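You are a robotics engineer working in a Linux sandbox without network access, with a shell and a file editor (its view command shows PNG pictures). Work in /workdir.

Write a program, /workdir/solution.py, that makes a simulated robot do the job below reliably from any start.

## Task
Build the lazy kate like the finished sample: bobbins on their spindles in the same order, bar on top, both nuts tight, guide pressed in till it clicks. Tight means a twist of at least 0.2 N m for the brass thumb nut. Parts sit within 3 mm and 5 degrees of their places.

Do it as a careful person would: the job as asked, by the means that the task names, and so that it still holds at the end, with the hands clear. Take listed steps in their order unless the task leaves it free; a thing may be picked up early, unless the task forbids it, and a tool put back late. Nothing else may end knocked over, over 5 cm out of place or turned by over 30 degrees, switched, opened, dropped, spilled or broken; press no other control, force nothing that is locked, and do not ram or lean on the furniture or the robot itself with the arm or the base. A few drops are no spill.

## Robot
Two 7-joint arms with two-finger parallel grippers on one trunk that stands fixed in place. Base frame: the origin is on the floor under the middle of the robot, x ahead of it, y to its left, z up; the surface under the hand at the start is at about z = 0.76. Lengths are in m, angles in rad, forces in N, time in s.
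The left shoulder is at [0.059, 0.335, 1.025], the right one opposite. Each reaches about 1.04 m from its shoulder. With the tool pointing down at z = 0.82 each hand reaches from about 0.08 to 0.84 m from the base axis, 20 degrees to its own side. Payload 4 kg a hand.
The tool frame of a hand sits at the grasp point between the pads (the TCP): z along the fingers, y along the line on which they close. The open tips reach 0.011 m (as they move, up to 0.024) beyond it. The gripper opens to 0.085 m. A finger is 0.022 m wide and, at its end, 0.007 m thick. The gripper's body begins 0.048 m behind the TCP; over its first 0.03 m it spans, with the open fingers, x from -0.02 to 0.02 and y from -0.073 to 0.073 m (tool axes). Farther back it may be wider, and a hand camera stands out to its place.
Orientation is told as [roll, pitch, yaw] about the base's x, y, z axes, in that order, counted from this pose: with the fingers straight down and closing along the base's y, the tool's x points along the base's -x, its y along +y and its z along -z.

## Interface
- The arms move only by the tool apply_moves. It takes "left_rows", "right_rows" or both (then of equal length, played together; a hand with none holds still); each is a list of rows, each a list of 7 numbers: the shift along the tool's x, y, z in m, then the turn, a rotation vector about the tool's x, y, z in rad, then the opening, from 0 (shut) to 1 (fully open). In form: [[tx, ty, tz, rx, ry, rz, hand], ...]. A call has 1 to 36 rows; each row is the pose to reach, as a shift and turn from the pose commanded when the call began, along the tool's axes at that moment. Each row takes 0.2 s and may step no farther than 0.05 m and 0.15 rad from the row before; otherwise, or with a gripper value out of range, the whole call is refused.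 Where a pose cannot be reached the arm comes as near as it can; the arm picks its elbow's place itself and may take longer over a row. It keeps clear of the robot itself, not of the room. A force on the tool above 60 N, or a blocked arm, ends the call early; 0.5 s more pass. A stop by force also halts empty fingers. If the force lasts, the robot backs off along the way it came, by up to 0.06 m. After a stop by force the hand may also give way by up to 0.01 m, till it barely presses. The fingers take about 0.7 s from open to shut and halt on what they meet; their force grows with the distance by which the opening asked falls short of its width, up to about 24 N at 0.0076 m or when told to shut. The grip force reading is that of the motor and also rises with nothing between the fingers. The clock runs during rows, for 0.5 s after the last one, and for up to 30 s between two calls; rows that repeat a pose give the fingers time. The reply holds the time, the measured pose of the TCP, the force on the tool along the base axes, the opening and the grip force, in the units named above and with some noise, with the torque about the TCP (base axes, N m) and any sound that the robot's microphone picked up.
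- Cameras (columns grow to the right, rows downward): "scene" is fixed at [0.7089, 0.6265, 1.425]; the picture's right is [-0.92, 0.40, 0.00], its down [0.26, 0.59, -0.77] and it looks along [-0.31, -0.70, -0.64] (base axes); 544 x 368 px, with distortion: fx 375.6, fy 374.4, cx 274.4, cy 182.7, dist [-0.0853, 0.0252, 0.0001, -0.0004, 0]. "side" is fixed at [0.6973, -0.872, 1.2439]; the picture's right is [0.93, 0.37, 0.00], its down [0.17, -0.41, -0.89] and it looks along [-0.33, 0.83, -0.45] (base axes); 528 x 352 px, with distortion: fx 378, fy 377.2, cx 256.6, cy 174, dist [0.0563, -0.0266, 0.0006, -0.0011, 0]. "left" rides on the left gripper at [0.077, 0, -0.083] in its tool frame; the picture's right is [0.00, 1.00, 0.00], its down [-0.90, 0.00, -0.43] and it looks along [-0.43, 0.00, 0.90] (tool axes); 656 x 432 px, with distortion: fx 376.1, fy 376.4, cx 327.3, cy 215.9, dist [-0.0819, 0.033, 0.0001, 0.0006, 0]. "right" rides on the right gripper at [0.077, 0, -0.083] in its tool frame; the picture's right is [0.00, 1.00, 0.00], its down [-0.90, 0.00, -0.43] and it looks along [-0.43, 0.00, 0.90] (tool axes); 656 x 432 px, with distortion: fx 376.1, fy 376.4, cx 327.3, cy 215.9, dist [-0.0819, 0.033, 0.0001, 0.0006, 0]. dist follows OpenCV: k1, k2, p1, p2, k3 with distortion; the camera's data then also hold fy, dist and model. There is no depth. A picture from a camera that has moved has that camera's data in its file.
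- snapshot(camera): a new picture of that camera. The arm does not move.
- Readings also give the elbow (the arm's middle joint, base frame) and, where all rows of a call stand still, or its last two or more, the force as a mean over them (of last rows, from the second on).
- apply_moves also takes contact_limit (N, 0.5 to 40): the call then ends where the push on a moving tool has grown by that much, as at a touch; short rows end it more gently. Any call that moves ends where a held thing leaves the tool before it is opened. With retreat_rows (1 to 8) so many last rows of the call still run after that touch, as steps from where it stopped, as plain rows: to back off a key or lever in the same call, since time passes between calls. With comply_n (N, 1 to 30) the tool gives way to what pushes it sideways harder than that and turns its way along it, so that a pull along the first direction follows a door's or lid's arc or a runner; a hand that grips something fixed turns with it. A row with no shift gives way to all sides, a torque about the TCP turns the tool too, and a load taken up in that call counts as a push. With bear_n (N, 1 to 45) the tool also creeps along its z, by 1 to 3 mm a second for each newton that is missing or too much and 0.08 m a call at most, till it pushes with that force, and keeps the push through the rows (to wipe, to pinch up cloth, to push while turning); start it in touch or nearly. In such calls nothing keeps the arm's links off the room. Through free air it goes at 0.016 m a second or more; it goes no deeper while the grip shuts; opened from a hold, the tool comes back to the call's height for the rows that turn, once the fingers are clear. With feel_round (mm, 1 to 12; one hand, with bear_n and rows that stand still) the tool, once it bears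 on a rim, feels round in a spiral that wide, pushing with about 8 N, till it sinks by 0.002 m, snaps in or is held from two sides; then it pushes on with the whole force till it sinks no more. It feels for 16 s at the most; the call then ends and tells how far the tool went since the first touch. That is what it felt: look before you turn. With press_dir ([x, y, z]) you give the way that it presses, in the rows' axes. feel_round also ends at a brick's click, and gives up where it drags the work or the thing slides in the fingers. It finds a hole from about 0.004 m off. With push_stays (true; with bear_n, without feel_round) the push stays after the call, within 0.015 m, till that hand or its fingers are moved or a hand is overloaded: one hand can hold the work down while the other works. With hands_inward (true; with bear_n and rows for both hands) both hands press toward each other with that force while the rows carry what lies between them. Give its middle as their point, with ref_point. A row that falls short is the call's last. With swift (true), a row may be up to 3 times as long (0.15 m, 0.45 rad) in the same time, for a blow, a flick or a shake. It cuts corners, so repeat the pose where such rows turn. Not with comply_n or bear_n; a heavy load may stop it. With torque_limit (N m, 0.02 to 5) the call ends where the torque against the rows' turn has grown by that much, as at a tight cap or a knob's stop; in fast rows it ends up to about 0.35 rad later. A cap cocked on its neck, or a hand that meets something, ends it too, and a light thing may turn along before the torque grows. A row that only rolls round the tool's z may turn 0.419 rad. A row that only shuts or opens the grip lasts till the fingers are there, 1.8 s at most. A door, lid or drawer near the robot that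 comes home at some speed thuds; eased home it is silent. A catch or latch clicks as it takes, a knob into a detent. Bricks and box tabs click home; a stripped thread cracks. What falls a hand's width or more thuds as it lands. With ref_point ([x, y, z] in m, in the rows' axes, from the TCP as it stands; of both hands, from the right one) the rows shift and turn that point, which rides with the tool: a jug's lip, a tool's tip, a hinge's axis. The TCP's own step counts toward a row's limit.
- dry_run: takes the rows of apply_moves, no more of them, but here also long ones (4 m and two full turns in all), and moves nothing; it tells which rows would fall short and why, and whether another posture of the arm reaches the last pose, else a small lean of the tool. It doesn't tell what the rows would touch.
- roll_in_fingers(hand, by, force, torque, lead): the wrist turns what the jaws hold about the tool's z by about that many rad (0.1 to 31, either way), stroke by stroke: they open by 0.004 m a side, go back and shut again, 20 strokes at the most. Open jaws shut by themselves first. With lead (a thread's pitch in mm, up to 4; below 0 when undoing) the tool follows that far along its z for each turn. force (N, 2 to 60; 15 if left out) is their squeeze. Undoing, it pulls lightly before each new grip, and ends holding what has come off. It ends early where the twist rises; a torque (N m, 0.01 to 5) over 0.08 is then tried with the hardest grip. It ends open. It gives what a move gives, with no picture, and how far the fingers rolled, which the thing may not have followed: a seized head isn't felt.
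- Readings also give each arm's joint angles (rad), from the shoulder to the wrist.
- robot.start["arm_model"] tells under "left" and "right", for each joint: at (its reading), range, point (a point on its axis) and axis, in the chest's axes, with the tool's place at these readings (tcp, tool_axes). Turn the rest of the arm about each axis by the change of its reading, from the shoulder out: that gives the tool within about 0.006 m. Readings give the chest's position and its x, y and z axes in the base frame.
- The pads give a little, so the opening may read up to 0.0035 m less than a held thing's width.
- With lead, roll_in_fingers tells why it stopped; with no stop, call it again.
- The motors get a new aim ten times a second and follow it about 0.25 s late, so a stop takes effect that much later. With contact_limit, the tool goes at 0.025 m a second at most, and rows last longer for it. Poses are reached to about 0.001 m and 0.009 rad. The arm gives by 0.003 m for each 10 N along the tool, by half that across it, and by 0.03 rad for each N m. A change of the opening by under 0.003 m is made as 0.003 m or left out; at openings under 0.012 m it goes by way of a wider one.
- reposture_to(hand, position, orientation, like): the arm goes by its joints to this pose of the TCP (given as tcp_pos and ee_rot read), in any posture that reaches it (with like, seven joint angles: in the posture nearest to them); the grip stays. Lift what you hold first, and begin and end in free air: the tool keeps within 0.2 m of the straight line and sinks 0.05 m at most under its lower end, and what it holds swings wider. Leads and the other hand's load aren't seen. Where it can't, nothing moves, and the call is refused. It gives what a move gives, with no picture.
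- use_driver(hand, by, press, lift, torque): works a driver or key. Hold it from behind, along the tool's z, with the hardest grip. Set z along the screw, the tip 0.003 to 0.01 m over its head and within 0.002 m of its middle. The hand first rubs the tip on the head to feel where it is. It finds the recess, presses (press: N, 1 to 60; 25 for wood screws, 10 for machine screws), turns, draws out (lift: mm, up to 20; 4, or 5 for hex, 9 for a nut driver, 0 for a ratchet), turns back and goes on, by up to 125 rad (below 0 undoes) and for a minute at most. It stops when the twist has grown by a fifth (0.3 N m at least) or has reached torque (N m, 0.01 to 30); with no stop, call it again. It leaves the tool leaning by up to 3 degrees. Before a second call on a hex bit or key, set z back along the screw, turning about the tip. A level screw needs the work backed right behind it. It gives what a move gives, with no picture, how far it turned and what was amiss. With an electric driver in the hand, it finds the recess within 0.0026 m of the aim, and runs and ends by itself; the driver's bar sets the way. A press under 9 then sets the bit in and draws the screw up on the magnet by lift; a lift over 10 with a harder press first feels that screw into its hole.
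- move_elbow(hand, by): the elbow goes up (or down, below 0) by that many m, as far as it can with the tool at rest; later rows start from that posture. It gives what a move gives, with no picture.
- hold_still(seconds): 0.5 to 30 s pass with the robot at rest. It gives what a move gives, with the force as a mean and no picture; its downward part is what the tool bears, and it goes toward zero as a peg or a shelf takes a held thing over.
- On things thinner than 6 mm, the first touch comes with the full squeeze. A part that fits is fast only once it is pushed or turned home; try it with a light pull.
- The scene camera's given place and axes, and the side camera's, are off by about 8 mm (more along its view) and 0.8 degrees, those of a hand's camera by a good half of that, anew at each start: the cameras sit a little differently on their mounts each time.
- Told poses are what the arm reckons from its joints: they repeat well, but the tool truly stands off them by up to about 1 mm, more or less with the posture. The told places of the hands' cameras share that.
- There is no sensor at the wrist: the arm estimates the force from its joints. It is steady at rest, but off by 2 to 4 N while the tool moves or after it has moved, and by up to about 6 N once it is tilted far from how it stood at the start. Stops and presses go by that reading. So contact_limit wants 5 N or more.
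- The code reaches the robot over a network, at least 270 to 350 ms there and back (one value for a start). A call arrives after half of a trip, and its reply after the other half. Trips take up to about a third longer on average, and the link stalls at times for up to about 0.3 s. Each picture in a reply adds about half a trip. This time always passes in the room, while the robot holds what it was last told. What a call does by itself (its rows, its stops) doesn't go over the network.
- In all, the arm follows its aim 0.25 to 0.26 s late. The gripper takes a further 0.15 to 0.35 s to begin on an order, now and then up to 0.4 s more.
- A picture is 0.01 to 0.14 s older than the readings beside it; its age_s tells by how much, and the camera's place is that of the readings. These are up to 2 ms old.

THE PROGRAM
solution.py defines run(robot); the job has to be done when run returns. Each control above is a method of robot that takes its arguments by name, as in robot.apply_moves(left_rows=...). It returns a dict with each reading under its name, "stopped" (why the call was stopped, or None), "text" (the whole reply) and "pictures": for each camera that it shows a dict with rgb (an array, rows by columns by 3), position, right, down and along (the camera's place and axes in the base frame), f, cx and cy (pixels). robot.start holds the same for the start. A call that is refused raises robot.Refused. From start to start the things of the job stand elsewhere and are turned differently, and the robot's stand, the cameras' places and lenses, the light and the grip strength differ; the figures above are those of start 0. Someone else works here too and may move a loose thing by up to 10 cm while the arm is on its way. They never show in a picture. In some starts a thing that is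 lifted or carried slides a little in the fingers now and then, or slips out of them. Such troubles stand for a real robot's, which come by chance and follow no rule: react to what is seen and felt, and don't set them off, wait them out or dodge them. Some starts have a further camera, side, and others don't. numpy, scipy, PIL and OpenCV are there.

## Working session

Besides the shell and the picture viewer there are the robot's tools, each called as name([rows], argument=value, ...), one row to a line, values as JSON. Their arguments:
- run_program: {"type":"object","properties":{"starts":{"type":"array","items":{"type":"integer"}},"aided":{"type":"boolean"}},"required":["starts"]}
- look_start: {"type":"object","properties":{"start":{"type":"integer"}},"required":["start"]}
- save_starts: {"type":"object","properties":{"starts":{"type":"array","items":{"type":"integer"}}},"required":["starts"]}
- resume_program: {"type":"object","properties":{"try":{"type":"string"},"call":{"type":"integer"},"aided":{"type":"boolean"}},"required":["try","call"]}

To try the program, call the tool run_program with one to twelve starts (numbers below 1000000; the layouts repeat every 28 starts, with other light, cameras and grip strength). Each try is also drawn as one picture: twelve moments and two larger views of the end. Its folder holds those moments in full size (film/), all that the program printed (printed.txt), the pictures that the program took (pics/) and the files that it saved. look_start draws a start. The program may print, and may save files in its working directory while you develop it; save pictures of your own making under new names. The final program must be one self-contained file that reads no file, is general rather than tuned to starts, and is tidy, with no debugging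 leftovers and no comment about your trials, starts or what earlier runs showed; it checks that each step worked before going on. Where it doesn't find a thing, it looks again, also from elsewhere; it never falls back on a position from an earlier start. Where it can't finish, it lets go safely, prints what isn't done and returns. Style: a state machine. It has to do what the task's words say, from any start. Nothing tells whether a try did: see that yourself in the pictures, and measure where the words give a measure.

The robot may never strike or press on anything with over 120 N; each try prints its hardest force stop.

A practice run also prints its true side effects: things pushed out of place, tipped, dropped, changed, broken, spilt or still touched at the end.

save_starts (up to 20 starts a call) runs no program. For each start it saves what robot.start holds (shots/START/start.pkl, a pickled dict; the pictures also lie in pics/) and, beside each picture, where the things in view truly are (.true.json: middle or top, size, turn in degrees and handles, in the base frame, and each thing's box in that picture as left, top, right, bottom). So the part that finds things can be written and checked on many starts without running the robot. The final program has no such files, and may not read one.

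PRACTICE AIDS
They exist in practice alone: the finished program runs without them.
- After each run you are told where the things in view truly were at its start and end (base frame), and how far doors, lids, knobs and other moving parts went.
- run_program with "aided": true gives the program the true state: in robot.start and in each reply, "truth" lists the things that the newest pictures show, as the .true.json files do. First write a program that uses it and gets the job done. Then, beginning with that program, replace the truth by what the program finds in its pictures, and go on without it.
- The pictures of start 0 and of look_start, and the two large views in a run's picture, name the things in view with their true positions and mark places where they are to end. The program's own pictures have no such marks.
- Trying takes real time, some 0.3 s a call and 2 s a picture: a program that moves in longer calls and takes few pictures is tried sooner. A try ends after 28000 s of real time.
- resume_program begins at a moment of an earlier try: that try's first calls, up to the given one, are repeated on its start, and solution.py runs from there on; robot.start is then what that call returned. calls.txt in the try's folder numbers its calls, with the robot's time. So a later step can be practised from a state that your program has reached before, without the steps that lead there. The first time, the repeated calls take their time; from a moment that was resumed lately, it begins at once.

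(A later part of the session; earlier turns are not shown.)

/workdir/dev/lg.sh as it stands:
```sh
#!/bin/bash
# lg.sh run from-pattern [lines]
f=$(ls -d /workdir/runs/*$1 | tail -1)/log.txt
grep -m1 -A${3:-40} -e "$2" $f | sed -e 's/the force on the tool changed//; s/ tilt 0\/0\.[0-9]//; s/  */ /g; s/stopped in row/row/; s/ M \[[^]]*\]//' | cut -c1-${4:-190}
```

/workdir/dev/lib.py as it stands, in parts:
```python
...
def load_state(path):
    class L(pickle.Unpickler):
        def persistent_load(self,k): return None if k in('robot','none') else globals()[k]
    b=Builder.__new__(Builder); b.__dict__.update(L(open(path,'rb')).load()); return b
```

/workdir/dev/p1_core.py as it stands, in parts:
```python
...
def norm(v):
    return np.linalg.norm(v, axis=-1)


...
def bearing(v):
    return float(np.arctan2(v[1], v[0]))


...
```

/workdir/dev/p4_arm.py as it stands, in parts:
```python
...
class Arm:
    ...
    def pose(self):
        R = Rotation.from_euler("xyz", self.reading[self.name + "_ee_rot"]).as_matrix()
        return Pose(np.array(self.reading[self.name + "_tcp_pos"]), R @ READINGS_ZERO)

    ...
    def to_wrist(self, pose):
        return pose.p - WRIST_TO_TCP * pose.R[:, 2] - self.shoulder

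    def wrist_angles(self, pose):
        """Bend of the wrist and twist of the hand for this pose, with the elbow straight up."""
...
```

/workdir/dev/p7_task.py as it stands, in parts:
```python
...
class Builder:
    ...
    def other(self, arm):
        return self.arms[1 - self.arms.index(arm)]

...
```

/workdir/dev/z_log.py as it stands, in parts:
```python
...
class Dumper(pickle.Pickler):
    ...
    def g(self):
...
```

View /workdir/runs/026_start173/film.png

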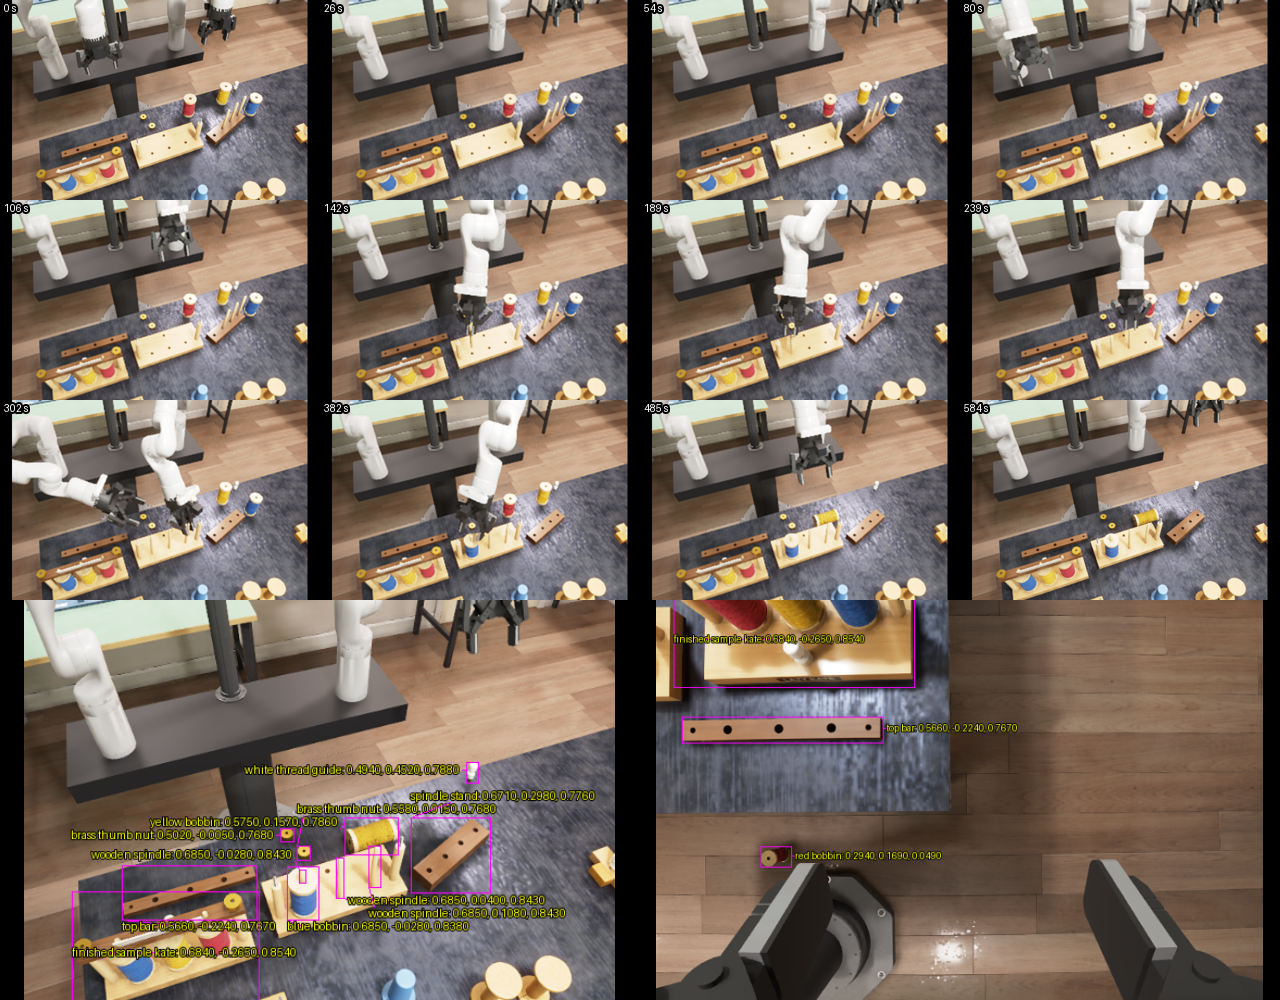

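```bash
cd /workdir; dev/lg.sh 026_start186 'plan top bar' 14; echo; dev/lg.sh 026_start195 'plan right nut' 36; echo; dev/lg.sh 026_start182 'plan right bobbin' 8; sed -n 160,172p runs/026_start171/calls.txt
```

```text
[285 558s] plan top bar left cost 0.8 from [ 0.5028 -0.2741 0.7656] tilt 0.30 az -1.39 -> -1.57
[288 566s] pick bar [62] share 0.98 n127 moved (1.0,2.5,1.2) err(-0.2,2.4,-0.2)
[297 581s] call left {} p [0.4969, -0.2618, 0.9591] F [1.0, -2.3, -0.9] w 0.0 row 5 (: the held thing left the tool; thud 
[297 581s] !! FAILED carry Dropped('the bar slipped out of the fingers')
[297 581s] RECOVER top bar
[299 585s] SURVEY top bar
[339 640s] stock bas (-0.8,1.6,0.0) | sam (-1.0,0.8,0.0) | sta (0.3,1.6,0.4) | bar (0.0,0.9,-0.8) | nut (-0.3,2.5,-0.2) | nut (-0.4,1.8,-0.4) | gui (-0.2,1.0,0.3) [0, 0, 0]
[340 640s] plan top bar left cost 0.5 from [ 0.493 -0.2681 0.7662] tilt 0.30 az -1.32 -> -1.57
[343 655s] pick bar [75] share 1.00 n124 moved (0.0,1.8,0.6) err(0.1,2.7,-0.2)
[355 677s] dry right row 18: the arm would meet the other arm; short by 0.004 m and 0.017 rad; no clear posture
[356 677s] dry right row 18: the arm would meet the other arm; short by 0.017 m and 0.087 rad; no clear posture
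[359 681s] held bar [76, 77, 78] share 0.83 n330 moved (0.3,0.0,-0.2) rot [0.0, -0.005, 0.003] err(0.0,2.0,0.5)
[361 686s] insert -> release left -0.7
[364 690s] check base [79] share 0.46 n278 moved (0.1,-0.0,0.4) err(-0.3,2.4,0.0)
[364 690s] check base [79] share 0.46 n278 moved (0.1,-0.0,0.4) err(-0.3,2.4,0.0)

[279 547s] plan right nut right cost 0.3 from [ 0.5945 -0.1152 0.7686] tilt 0.35 az 0.26 -> 0.68
[282 552s] pick nut [60] share 0.92 n145 moved (-0.6,0.3,0.1) err(-1.0,0.1,0.7)
[288 564s] call right {} p [0.6058, -0.1219, 0.9903] F [0.5, -0.8, 1.4] w 0.0 row 6 (): the held thing left the tool; 
[288 564s] !! FAILED carry Dropped('the nut slipped out of the fingers')
[288 564s] RECOVER right nut
[290 568s] SURVEY right nut
[317 609s] reposture_to right {'hand': 'right'} p [0.4401, -0.4502, 1.1006] F [-0.7, 0.4, 1.6] w 0.0847 
[329 622s] stock bas (-0.2,-0.5,0.0) | sam (-1.1,-0.1,0.0) | sta (0.1,-0.8,0.2) | nut (-1.2,-0.0,-0.1) | nut (0.1,-0.3,-1.2) | gui (0.4,0.0,0.9) LYING [0, 0, 0]
[332 634s] plan right nut right cost 0.3 from [ 0.5651 -0.0623 0.7668] tilt 0.35 az 0.52 -> 0.64
[335 641s] pick nut [73] share 0.83 n146 moved (-0.4,0.3,-0.1) err(-0.3,0.0,-1.3) tilt 180/0.0
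[344 656s] call right {} p [0.5621, -0.0635, 0.9521] F [0.5, 0.4, -1.6] w 0.0 row 4 (): the held thing left the tool; thud 
[344 656s] !! FAILED carry Dropped('the nut slipped out of the fingers')
[344 656s] RECOVER right nut
[346 660s] SURVEY right nut
[384 710s] stock bas (-0.2,-0.5,0.0) | sam (-1.5,0.1,0.0) | sta (-0.0,-1.1,0.4) | nut (-1.4,-0.2,-0.0) | nut (-0.7,0.2,-1.3) | gui (0.2,-0.1,1.2) LYING [0, 0, 0]
[387 722s] plan right nut right cost 0.3 from [ 0.5573 -0.0518 0.7667] tilt 0.35 az 0.52 -> 0.57
[390 729s] pick nut [86] share 0.83 n146 moved (-0.4,0.2,-0.1) err(-1.1,0.5,-1.3) tilt 180/0.0
[404 756s] held nut [87, 88, 89] share 0.67 n171 moved (-0.5,0.3,-4.0) rot [-0.003, -0.066, -0.001] err(-0.7,-0.3,-5.0) tilt 180/3.8
[409 764s] insert -> release left -1.5
[413 767s] check base [91] share 0.57 n198 moved (1.8,-0.1,-0.2) err(1.4,-0.5,0.0)
[413 767s] check base [91] share 0.58 n198 moved (1.8,-0.1,-0.2) err(1.4,-0.5,0.0)
[413 767s] check nut [90, 91] share 0.60 n225 moved (1.2,0.1,-7.0) err(-0.2,-0.4,-0.9) tilt 180/0.5
[416 785s] reposture_to left {'hand': 'left'} p [0.44, 0.4505, 1.1001] F [4.5, -0.3, -1.6] w 0.0852 
[428 800s] check nut [92, 93, 94, 95] share 0.51 n400 moved (1.4,-0.6,-3.3) err(-0.0,-1.1,2.8) tilt 180/2.2
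[428 800s] REACH_NUT right nut
[431 804s] reach_nut nut [96] share 0.53 n129 moved (1.7,1.2,-0.2) err(0.2,0.8,5.9) tilt 180/0.0
[435 812s] !! FAILED turn_nut StepFailed('the fingers did not close on the nut')
[435 812s] RECOVER right nut
[437 817s] SURVEY right nut
[475 866s] stock bas (-0.1,-0.5,0.0) | sam (-1.6,-0.0,0.0) | sta (0.0,-0.9,0.3) | nut (-1.2,-0.3,-0.1) | gui (0.4,0.0,0.9) LYING [0, 0, 0]
[478 878s] plan right nut right cost 0.4 from [ 0.6258 -0.4493 0.7679] tilt 0.35 az -0.26 -> 0.20
[481 883s] pick nut [109] share 0.92 n146 moved (0.5,0.1,0.1) err(-0.7,-0.2,0.0)
[494 907s] line_up base [111] share 0.56 n167 moved (1.6,-0.3,0.8) err(1.6,-0.6,0.0)
[494 907s] line_up base [111] share 0.57 n166 moved (1.6,-0.3,0.9) err(1.6,-0.5,0.0)
[497 917s] held nut [110, 111, 112] share 0.94 n203 moved (1.8,-0.5,0.7) rot [0.002, 0.041, 0.001] err(0.1,-0.9,0.8) tilt 0/2.2
[498 919s] call right {} p [0.731, -0.1742, 0.9678] F [0.5, -0.9, -0.9] w 0.0269 SHORT
[498 919s] !! FAILED line_up StepFailed('the right hand fell short')

[168 345s] plan right bobbin left cost 1.3 from [0.6348 0.4596 0.8089] tilt 0.50 az 0.26 -> -0.88
[171 350s] pick bobbin [36] share 0.00 n111 moved (0.0,0.0,0.0) err(0.8,-0.4,-0.1)
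[171 350s] !! FAILED pick StepFailed('the part is not where it was')
[171 350s] RECOVER right bobbin
[172 354s] SURVEY right bobbin
[187 381s] reposture_to left {'hand': 'left'} p [0.4398, 0.4499, 1.1001] F [-2.5, 0.4, 2.7] w 0.0848 
[213 414s] stock bas (0.0,-1.3,0.0) | sam (-1.7,-2.0,0.0) | sta (0.8,-0.5,0.2) | bob (1.5,-0.8,0.0) | bob (-0.0,-0.5,-0.4) | bob (0.6,-0.3,0.5) | bar (-2.7,-0.7,-0.8) | nut (-1.6,-0.8,0.3) |
[214 414s] plan right bobbin left cost 0.9 from [0.6495 0.3792 0.809 ] tilt 0.50 az 0.26 -> -0.98
[217 430s] pick bobbin [49] share 1.00 n93 moved (-0.7,-0.0,0.3) err(0.8,-0.8,0.3)
160 333.8 s apply_moves
161 334.1 s snapshot
162 335.6 s apply_moves
163 336.8 s apply_moves
164 338.0 s apply_moves
165 339.3 s apply_moves
166 343.1 s apply_moves
167 345.2 s apply_moves
168 347.1 s apply_moves
169 347.6 s dry_run
170 352.5 s apply_moves
171 354.1 s apply_moves
172 354.5 s dry_run
```

```bash
cd /workdir; grep -H ' held ' runs/026*/log.txt | sed 's/runs.026_start//; s/.log.txt//; s/  */ /g' | awk '{m=$0; sub(/.*moved \(/,"",m); sub(/\).*/,"",m); split(m,a,","); r=$0; sub(/.*rot \[/,"",r); sub(/\].*/,"",r); split(r,b,", "); s=$0; sub(/.*share /,"",s); if (a[1]^2+a[2]^2+a[3]^2>9 || b[2]^2>0.0025 || s+0<0.7) print}' | cut -c1-170; grep -c ' held ' runs/026*/log.txt | cut -d: -f2 | paste -sd+ | bc
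```

```text
169:[333 601s] held nut [65, 66, 67] share 0.82 n161 moved (-0.9,0.5,-2.6) rot [0.005, -0.084, 0.002] err(-1.0,0.5,-1.2) tilt 0/4.7
173:[205 402s] call left {} p [0.5879, 0.241, 1.0326] F [-1.1, 2.5, 0.3] M [-0.45, -0.07, -0.07] w 0.0316 stopped in row 10 ): the held thing left the tool; thud 
176:[198 408s] held bobbin [41, 42, 43] share 0.65 n83 moved (-1.2,0.8,1.3) rot [0.005, -0.001, 0.003] err(-1.1,0.1,1.3) tilt 1/0.6
176:[225 466s] held bobbin [47, 48, 49] share 0.92 n158 moved (-0.5,1.2,-3.4) rot [-0.003, -0.023, -0.002] err(-0.3,0.3,0.2) tilt 1/1.1
179:[147 315s] held spindle [31, 32, 33] share 0.97 n143 moved (17.2,0.8,1.2) rot [-0.004, 0.382, -0.001] err(-0.9,1.0,1.2) tilt 22/22.0
186:[297 581s] call left {} p [0.4969, -0.2618, 0.9591] F [1.0, -2.3, -0.9] M [0.31, 0.31, 0.11] w 0.0 stopped in row 5 (: the held thing left the tool; thud 
195:[174 336s] held bobbin [37, 38, 39] share 0.72 n100 moved (0.1,1.4,-4.0) rot [0.003, -0.005, 0.001] err(-0.5,-0.4,0.1) tilt 1/0.4
195:[288 564s] call right {} p [0.6058, -0.1219, 0.9903] F [0.5, -0.8, 1.4] M [0.21, 0.08, 0.02] w 0.0 stopped in row 6 (): the held thing left the tool; 
195:[344 656s] call right {} p [0.5621, -0.0635, 0.9521] F [0.5, 0.4, -1.6] M [0.11, -0.03, -0.03] w 0.0 stopped in row 4 (): the held thing left the tool; thud 
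195:[404 756s] held nut [87, 88, 89] share 0.67 n171 moved (-0.5,0.3,-4.0) rot [-0.003, -0.066, -0.001] err(-0.7,-0.3,-5.0) tilt 180/3.8bash: bc: command not found
```

```bash
cd /workdir; dev/lg.sh 026_start176 'REACH_NUT left' 9 220; echo; dev/lg.sh 026_start172 'plan thread' 12 250; echo; dev/lg.sh 026_start179 'plan middle spindle' 22; dev/lg.sh 026_start179 'plan right nut' 16;  echo; dev/lg.sh 026_start169 'plan right nut' 16
```

```text
[422 942s] REACH_NUT left nut
[427 954s] reach_nut nut [78] share 0.91 n112 moved (-0.8,-0.8,0.2) err(-0.5,-0.3,0.0)
[432 966s] call left {'torque_limit': 0.5} p [0.7308, 0.0089, 0.9459] F [-2.1, 2.7, 2.7] w 0.0265 SHORT
[432 966s] !! FAILED turn_nut StepFailed('the left hand fell short')
[432 966s] RECOVER left nut
[434 969s] call left {} p [0.7319, 0.0104, 0.9676] F [-1.4, -0.9, 2.8] w 0.0383 SHORT
[434 969s] !! FAILED recover StepFailed('the left hand fell short')
[434 969s] RECOVER left nut
[435 970s] call left {} p [0.7322, 0.0112, 0.9747] F [-0.2, 0.2, 2.4] w 0.0383 SHORT
[435 970s] !! FAILED recover StepFailed('the left hand fell short')

[519 1188s] plan thread guide left cost 1.9 from [0.6628 0.2135 0.8021] tilt 0.50 az 0.00 -> -0.31
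[522 1196s] pick guide [84] share 0.00 n58 moved (0.0,0.0,0.0) err(-44.2,3.5,32.1) tilt 90/0.7
[522 1196s] !! FAILED pick StepFailed('the part is not where it was')
[522 1196s] RECOVER thread guide
[523 1199s] SURVEY thread guide
[538 1225s] reposture_to left {'hand': 'left'} p [0.4403, 0.45, 1.1001] F [0.3, 0.8, 0.5] w 0.0853 
[564 1255s] stock bas (-0.9,0.9,0.0) | sam (-2.0,0.9,0.0) | sta (-0.8,0.7,-0.0) | gui (0.7,0.3,-1.7) LYING [0, 0, 0]
[564 1255s] !! FAILED choose StepFailed('the part cannot be reached')
[564 1255s] RECOVER thread guide
[564 1255s] SURVEY thread guide
[604 1315s] stock bas (-0.8,0.9,0.0) | sam (-2.2,1.4,0.0) | sta (-0.9,1.0,-0.2) | gui (0.2,-0.0,-1.7) LYING [0, 0, 0]
[604 1315s] !! FAILED choose StepFailed('the part cannot be reached')
[604 1315s] RECOVER thread guide

[98 205s] plan middle spindle left cost 0.2 from [0.6952 0.2824 0.8404] tilt 0.50 az 0.52 -> -0.49
[101 210s] pick spindle [24] share 0.98 n59 moved (-0.3,0.7,0.0) err(-0.0,1.1,0.4)
[117 244s] held spindle [25, 26, 27] share 0.97 n99 moved (-0.1,0.5,0.9) rot [0.005, -0.005, 0.003] err(0.8,0.5,1.0)
[122 253s] call left {'contact_limit': 7} p [0.6827, -0.0082, 0.9031] F [0.8, -1.3, 0.7] w 0.0101 SHORT
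[122 253s] !! FAILED insert StepFailed('the left hand fell short')
[122 253s] RECOVER middle spindle
[124 258s] reposture_to left {'hand': 'left'} p [0.4393, 0.4503, 1.1003] F [1.6, -0.9, 2.2] w 0.0101 
[125 261s] FIND_AGAIN middle spindle
[126 261s] dry right row 16: joint 7 at its end; short by 0.012 m and 0.087 rad; another
[135 273s] find_again base [28, 29, 30] share 0.90 n789 moved (0.6,6.6,-0.5) err(0.4,1.5,0.0)
[135 273s] find_again base [28, 29, 30] share 0.90 n789 moved (0.6,6.6,-0.5) err(0.4,1.5,0.0)
[138 289s] reposture_to right {'hand': 'right'} p [0.4399, -0.4497, 1.1002] F [1.7, 1.3, 1.3] w 0.085 
[147 315s] held spindle [31, 32, 33] share 0.97 n143 moved (17.2,0.8,1.2) rot [-0.004, 0.382, -0.001] err(-0.9,1.0,1.2) tilt 22/22.0
[150 335s] reposture_to right {'hand': 'right'} p [0.4398, -0.4501, 1.0999] F [0.8, 0.1, -0.4] w 0.085 
[159 354s] held spindle [34, 35, 36] share 0.92 n113 moved (0.1,-0.9,-0.3) rot [-0.003, 0.004, -0.0] err(-0.5,1.2,0.7)
[164 363s] insert -> release left 1.3
[168 366s] check spindle [37, 38] share 0.97 n71 moved (0.1,0.3,-0.5) err(-0.1,0.8,-0.2)
[169 366s] dry right row 1: the arm would meet the other arm; short by 0.029 m and 0.0 rad; another posture of 
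[174 390s] reposture_to right {'hand': 'right'} p [0.4398, -0.4501, 1.1006] F [0.9, 0.6, -0.8] w 0.085 
[175 390s] plan left spindle left cost 0.8 from [0.6969 0.3325 0.84 ] tilt 0.35 az 0.00 -> 0.51
[178 395s] pick spindle [39] share 1.00 n57 moved (-1.1,0.5,0.0) err(-0.1,1.0,-0.0)
[187 410s] dry right row 15: the arm would meet the other arm; short by 0.013 m and 0.017 rad; another posture 
[188 410s] dry right row 15: the arm would meet the other arm; short by 0.014 m and 0.017 rad; no clear posture
[338 704s] plan right nut right cost 0.3 from [ 0.5396 -0.0338 0.7681] tilt 0.35 az 0.52 -> 0.64
[341 711s] pick nut [73] share 0.90 n149 moved (0.7,0.0,0.1) err(1.2,1.2,0.2)
[346 721s] !! FAILED pick StepFailed('the fingers did not close on the nut')
[346 721s] RECOVER right nut
[348 725s] SURVEY right nut
[375 765s] reposture_to right {'hand': 'right'} p [0.4395, -0.4501, 1.1001] F [2.4, 0.3, 0.0] w 0.0846 
[387 778s] stock bas (0.0,1.8,0.0) | sam (1.1,2.0,0.0) | sta (-0.1,1.2,0.7) | nut (0.7,1.7,-0.0) | nut (0.3,1.1,0.0) | gui (-0.5,1.4,-0.5) [0, 0, 0]
[390 790s] plan right nut right cost 0.3 from [ 0.5777 -0.2033 0.768 ] tilt 0.35 az 0.26 -> 0.67
[393 796s] pick nut [86] share 0.89 n149 moved (-0.1,-0.9,0.1) err(0.6,0.8,0.0)
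[409 822s] held nut [87, 88, 89] share 0.85 n136 moved (-0.6,-0.0,0.2) rot [-0.004, -0.034, -0.001] err(0.0,0.5,0.1) tilt 0/1.7
[411 826s] call right {'contact_limit': 7} p [0.6816, -0.1195, 0.9528] F [0.6, 0.6, 1.1] w 0.0269 row 5 (): 
[412 844s] call right {'bear_n': 10, 'feel_round': 4} p [0.6823, -0.1201, 0.9447] F [5.0, 4.4, 5.6] w 0.0261 
[413 845s] insert -> release left -0.7
[417 849s] check nut [90, 91] share 0.99 n253 moved (0.6,-0.5,0.2) err(1.0,0.4,-0.2)
[417 849s] REACH_NUT right nut
[422 858s] reach_nut nut [92] share 1.00 n131 moved (-0.1,0.1,0.0) err(0.3,0.9,-0.4)
[483 1054s] call right {'torque_limit': 0.2} p [0.6822, -0.1199, 0.9395] F [2.0, 1.2, -0.6] w 0.0269 row 2 (): the torque grew by the amount 

[314 566s] plan right nut right cost 0.3 from [0.5231 0.0682 0.7687] tilt 0.35 az 0.79 -> 0.67
[317 574s] pick nut [64] share 0.89 n148 moved (-0.8,0.1,-0.0) err(-0.8,1.3,0.7)
[333 601s] held nut [65, 66, 67] share 0.82 n161 moved (-0.9,0.5,-2.6) rot [0.005, -0.084, 0.002] err(-1.0,0.5,-1.2) tilt 0/4.7
[344 619s] held nut [68, 69, 70] share 0.82 n149 moved (-0.1,0.5,0.7) rot [0.002, 0.011, 0.001] err(0.1,1.2,-0.6) tilt 5/0.4
[346 622s] insert -> release left -0.0
[350 626s] check nut [71, 72] share 0.98 n231 moved (0.6,-0.4,0.6) err(-0.4,0.8,-0.3)
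[350 626s] REACH_NUT right nut
[355 634s] reach_nut nut [73] share 1.00 n128 moved (0.0,0.0,0.0) err(-0.9,1.2,-0.8)
[420 834s] call right {'torque_limit': 0.2} p [0.6816, -0.0264, 0.9398] F [0.4, 1.6, -0.1] w 0.0261 row 5 (): the torque grew by the amount 
[421 835s] try_nut turned 38.0 resisted 1 -> turn_nut span 19 yaw -174.0
[428 850s] call right {'torque_limit': 0.2} p [0.6817, -0.0261, 0.9399] F [0.5, 1.7, -0.5] w 0.0264 row 5 (): the torque grew by the amount 
[431 853s] try_nut nut [74] share 0.98 n128 moved (-1.8,-0.6,3.1) err(0.3,1.6,2.3)
[431 853s] !! FAILED try_nut StepFailed('the nut has not come down on the bar')
[431 853s] RECOVER right nut
[432 856s] SURVEY right nut
[470 905s] stock bas (0.6,0.6,0.0) | sam (-1.7,-0.2,0.0) | sta (0.7,-0.0,0.1) | nut (0.9,1.5,0.8) | gui (1.1,1.6,-2.3) [0, 0, 0]
[470 905s] REACH_NUT right nut
```

```bash
cd /workdir; cat > tmp/t9.py <<'EOF'
exec(open('/workdir/dev/lib.py').read())
for f in ('026_start176/state0432','026_start179/state0122','026_start195/state0498'):
    b=load_state(glob.glob(f'/workdir/runs/{f}_recover.pkl')[0]); a=b.arm
    print(f, a.name, [l for l in a.reading['text'].split('\n') if not l.startswith(('left_','right_','chest','t:'))], a.reading[a.name+'_joint angles'], a.reading[a.name+'_elbow'], 'reach %.3f'%norm(a.to_wrist(a.pose)), np.round(a.wrist_angles(a.pose),2), 'az %.2f'%bearing(a.pose.R[:,0]), a.pose.p)
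    o=b.other(a); print('   other',o.pose.p,o.reading[o.name+'_elbow'],'az %.2f tilt %.2f'%(bearing(o.pose.R[:,2]),np.arccos(-o.pose.R[2,2])))
    if b.stroke: print('   stroke',len(b.stroke),[round(norm(a.to_wrist(p)),3) for p in b.stroke], bearing(b.stroke[0].R[:,0]), bearing(b.stroke[-1].R[:,0]), np.arcsin(b.stroke[0].R[2,0]))
b=load_state('/workdir/runs/026_start172/state0564_choose.pkl'); g=b.bench.loose[0]; print(g.pose, b.bench.fixtures[1].pose.p)
EOF
python tmp/t9.py
```

```text
026_start176/state0432 left ['left hand out of reach, approached as far as the arm can: row 11 (row 11: joint 7 at its end (1 is at the shoulder); short by 0.0 m and 0.105 rad)', "left joints allow a turn about the tool's z of: [0.0, -6.283]"] [-0.115, 1.318, -1.684, 1.065, -1.696, -1.244, 3.06] [0.462, 0.3891, 1.136] reach 0.633 [0.81 0.38] az -0.90 [0.7308 0.0089 0.9459]
   other [ 0.4401 -0.4506  1.101 ] [0.0249, -0.329, 1.444] az 0.01 tilt 0.45
   stroke 15 [np.float64(0.696), np.float64(0.676), np.float64(0.657), np.float64(0.641), np.float64(0.628), np.float64(0.618), np.float64(0.612), np.float64(0.61), np.float64(0.612), np.float64(0.618), np.float64(0.628), np.float64(0.641), np.float64(0.657), np.float64(0.675), np.float64(0.696)] 0.5246793249998145 -1.4353206750001872 0.55
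026_start179/state0122 left ['left hand out of reach, approached as far as the arm can: row 5 (row 5: the arm would meet the other arm; short by 0.004 m and 0.0 rad)', "left joints allow a turn about the tool's z of: [0.0, -0.349]"] [0.555, 0.752, 0.105, 1.346, -0.133, 0.548, 0.082] [0.3069, 0.1827, 1.332] reach 0.582 [ 0.55 -0.02] az -0.48 [ 0.6827 -0.0082  0.9031]
   other [0.4871 0.1049 0.9838] [0.2729, -0.0331, 1.2329] az -0.52 tilt 1.20
026_start195/state0498 right ['right hand out of reach, approached as far as the arm can: row 1 (row 1: the arm would meet the other arm; short by 0.007 m and 0.035 rad)', "right joints allow a turn about the tool's z of: [2.443, -0.175]"] [0.138, 0.819, -0.419, 0.986, 0.572, 1.166, -0.897] [0.363, -0.2939, 1.314] reach 0.649 [1.11 0.5 ] az -0.33 [ 0.731  -0.1742  0.9678]
   other [ 0.5667 -0.2204  1.0043] [0.069, -0.0908, 1.017] az 0.26 tilt 1.20
   stroke 19 [np.float64(0.7), np.float64(0.685), np.float64(0.672), np.float64(0.659), np.float64(0.648), np.float64(0.638), np.float64(0.63), np.float64(0.624), np.float64(0.621), np.float64(0.62), np.float64(0.621), np.float64(0.625), np.float64(0.63), np.float64(0.638), np.float64(0.648), np.float64(0.659), np.float64(0.672), np.float64(0.686), np.float64(0.7)] 1.4924979274657681 -1.027502072534234 0.35
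Pose(p=array([0.7077, 0.2103, 0.7683]), R=array([[-0.0195,  0.0672,  0.9975],
       [ 0.0019,  0.9977, -0.0672],
       [-0.9998,  0.0006, -0.0196]])) [0.6322 0.2187 0.792 ]
```

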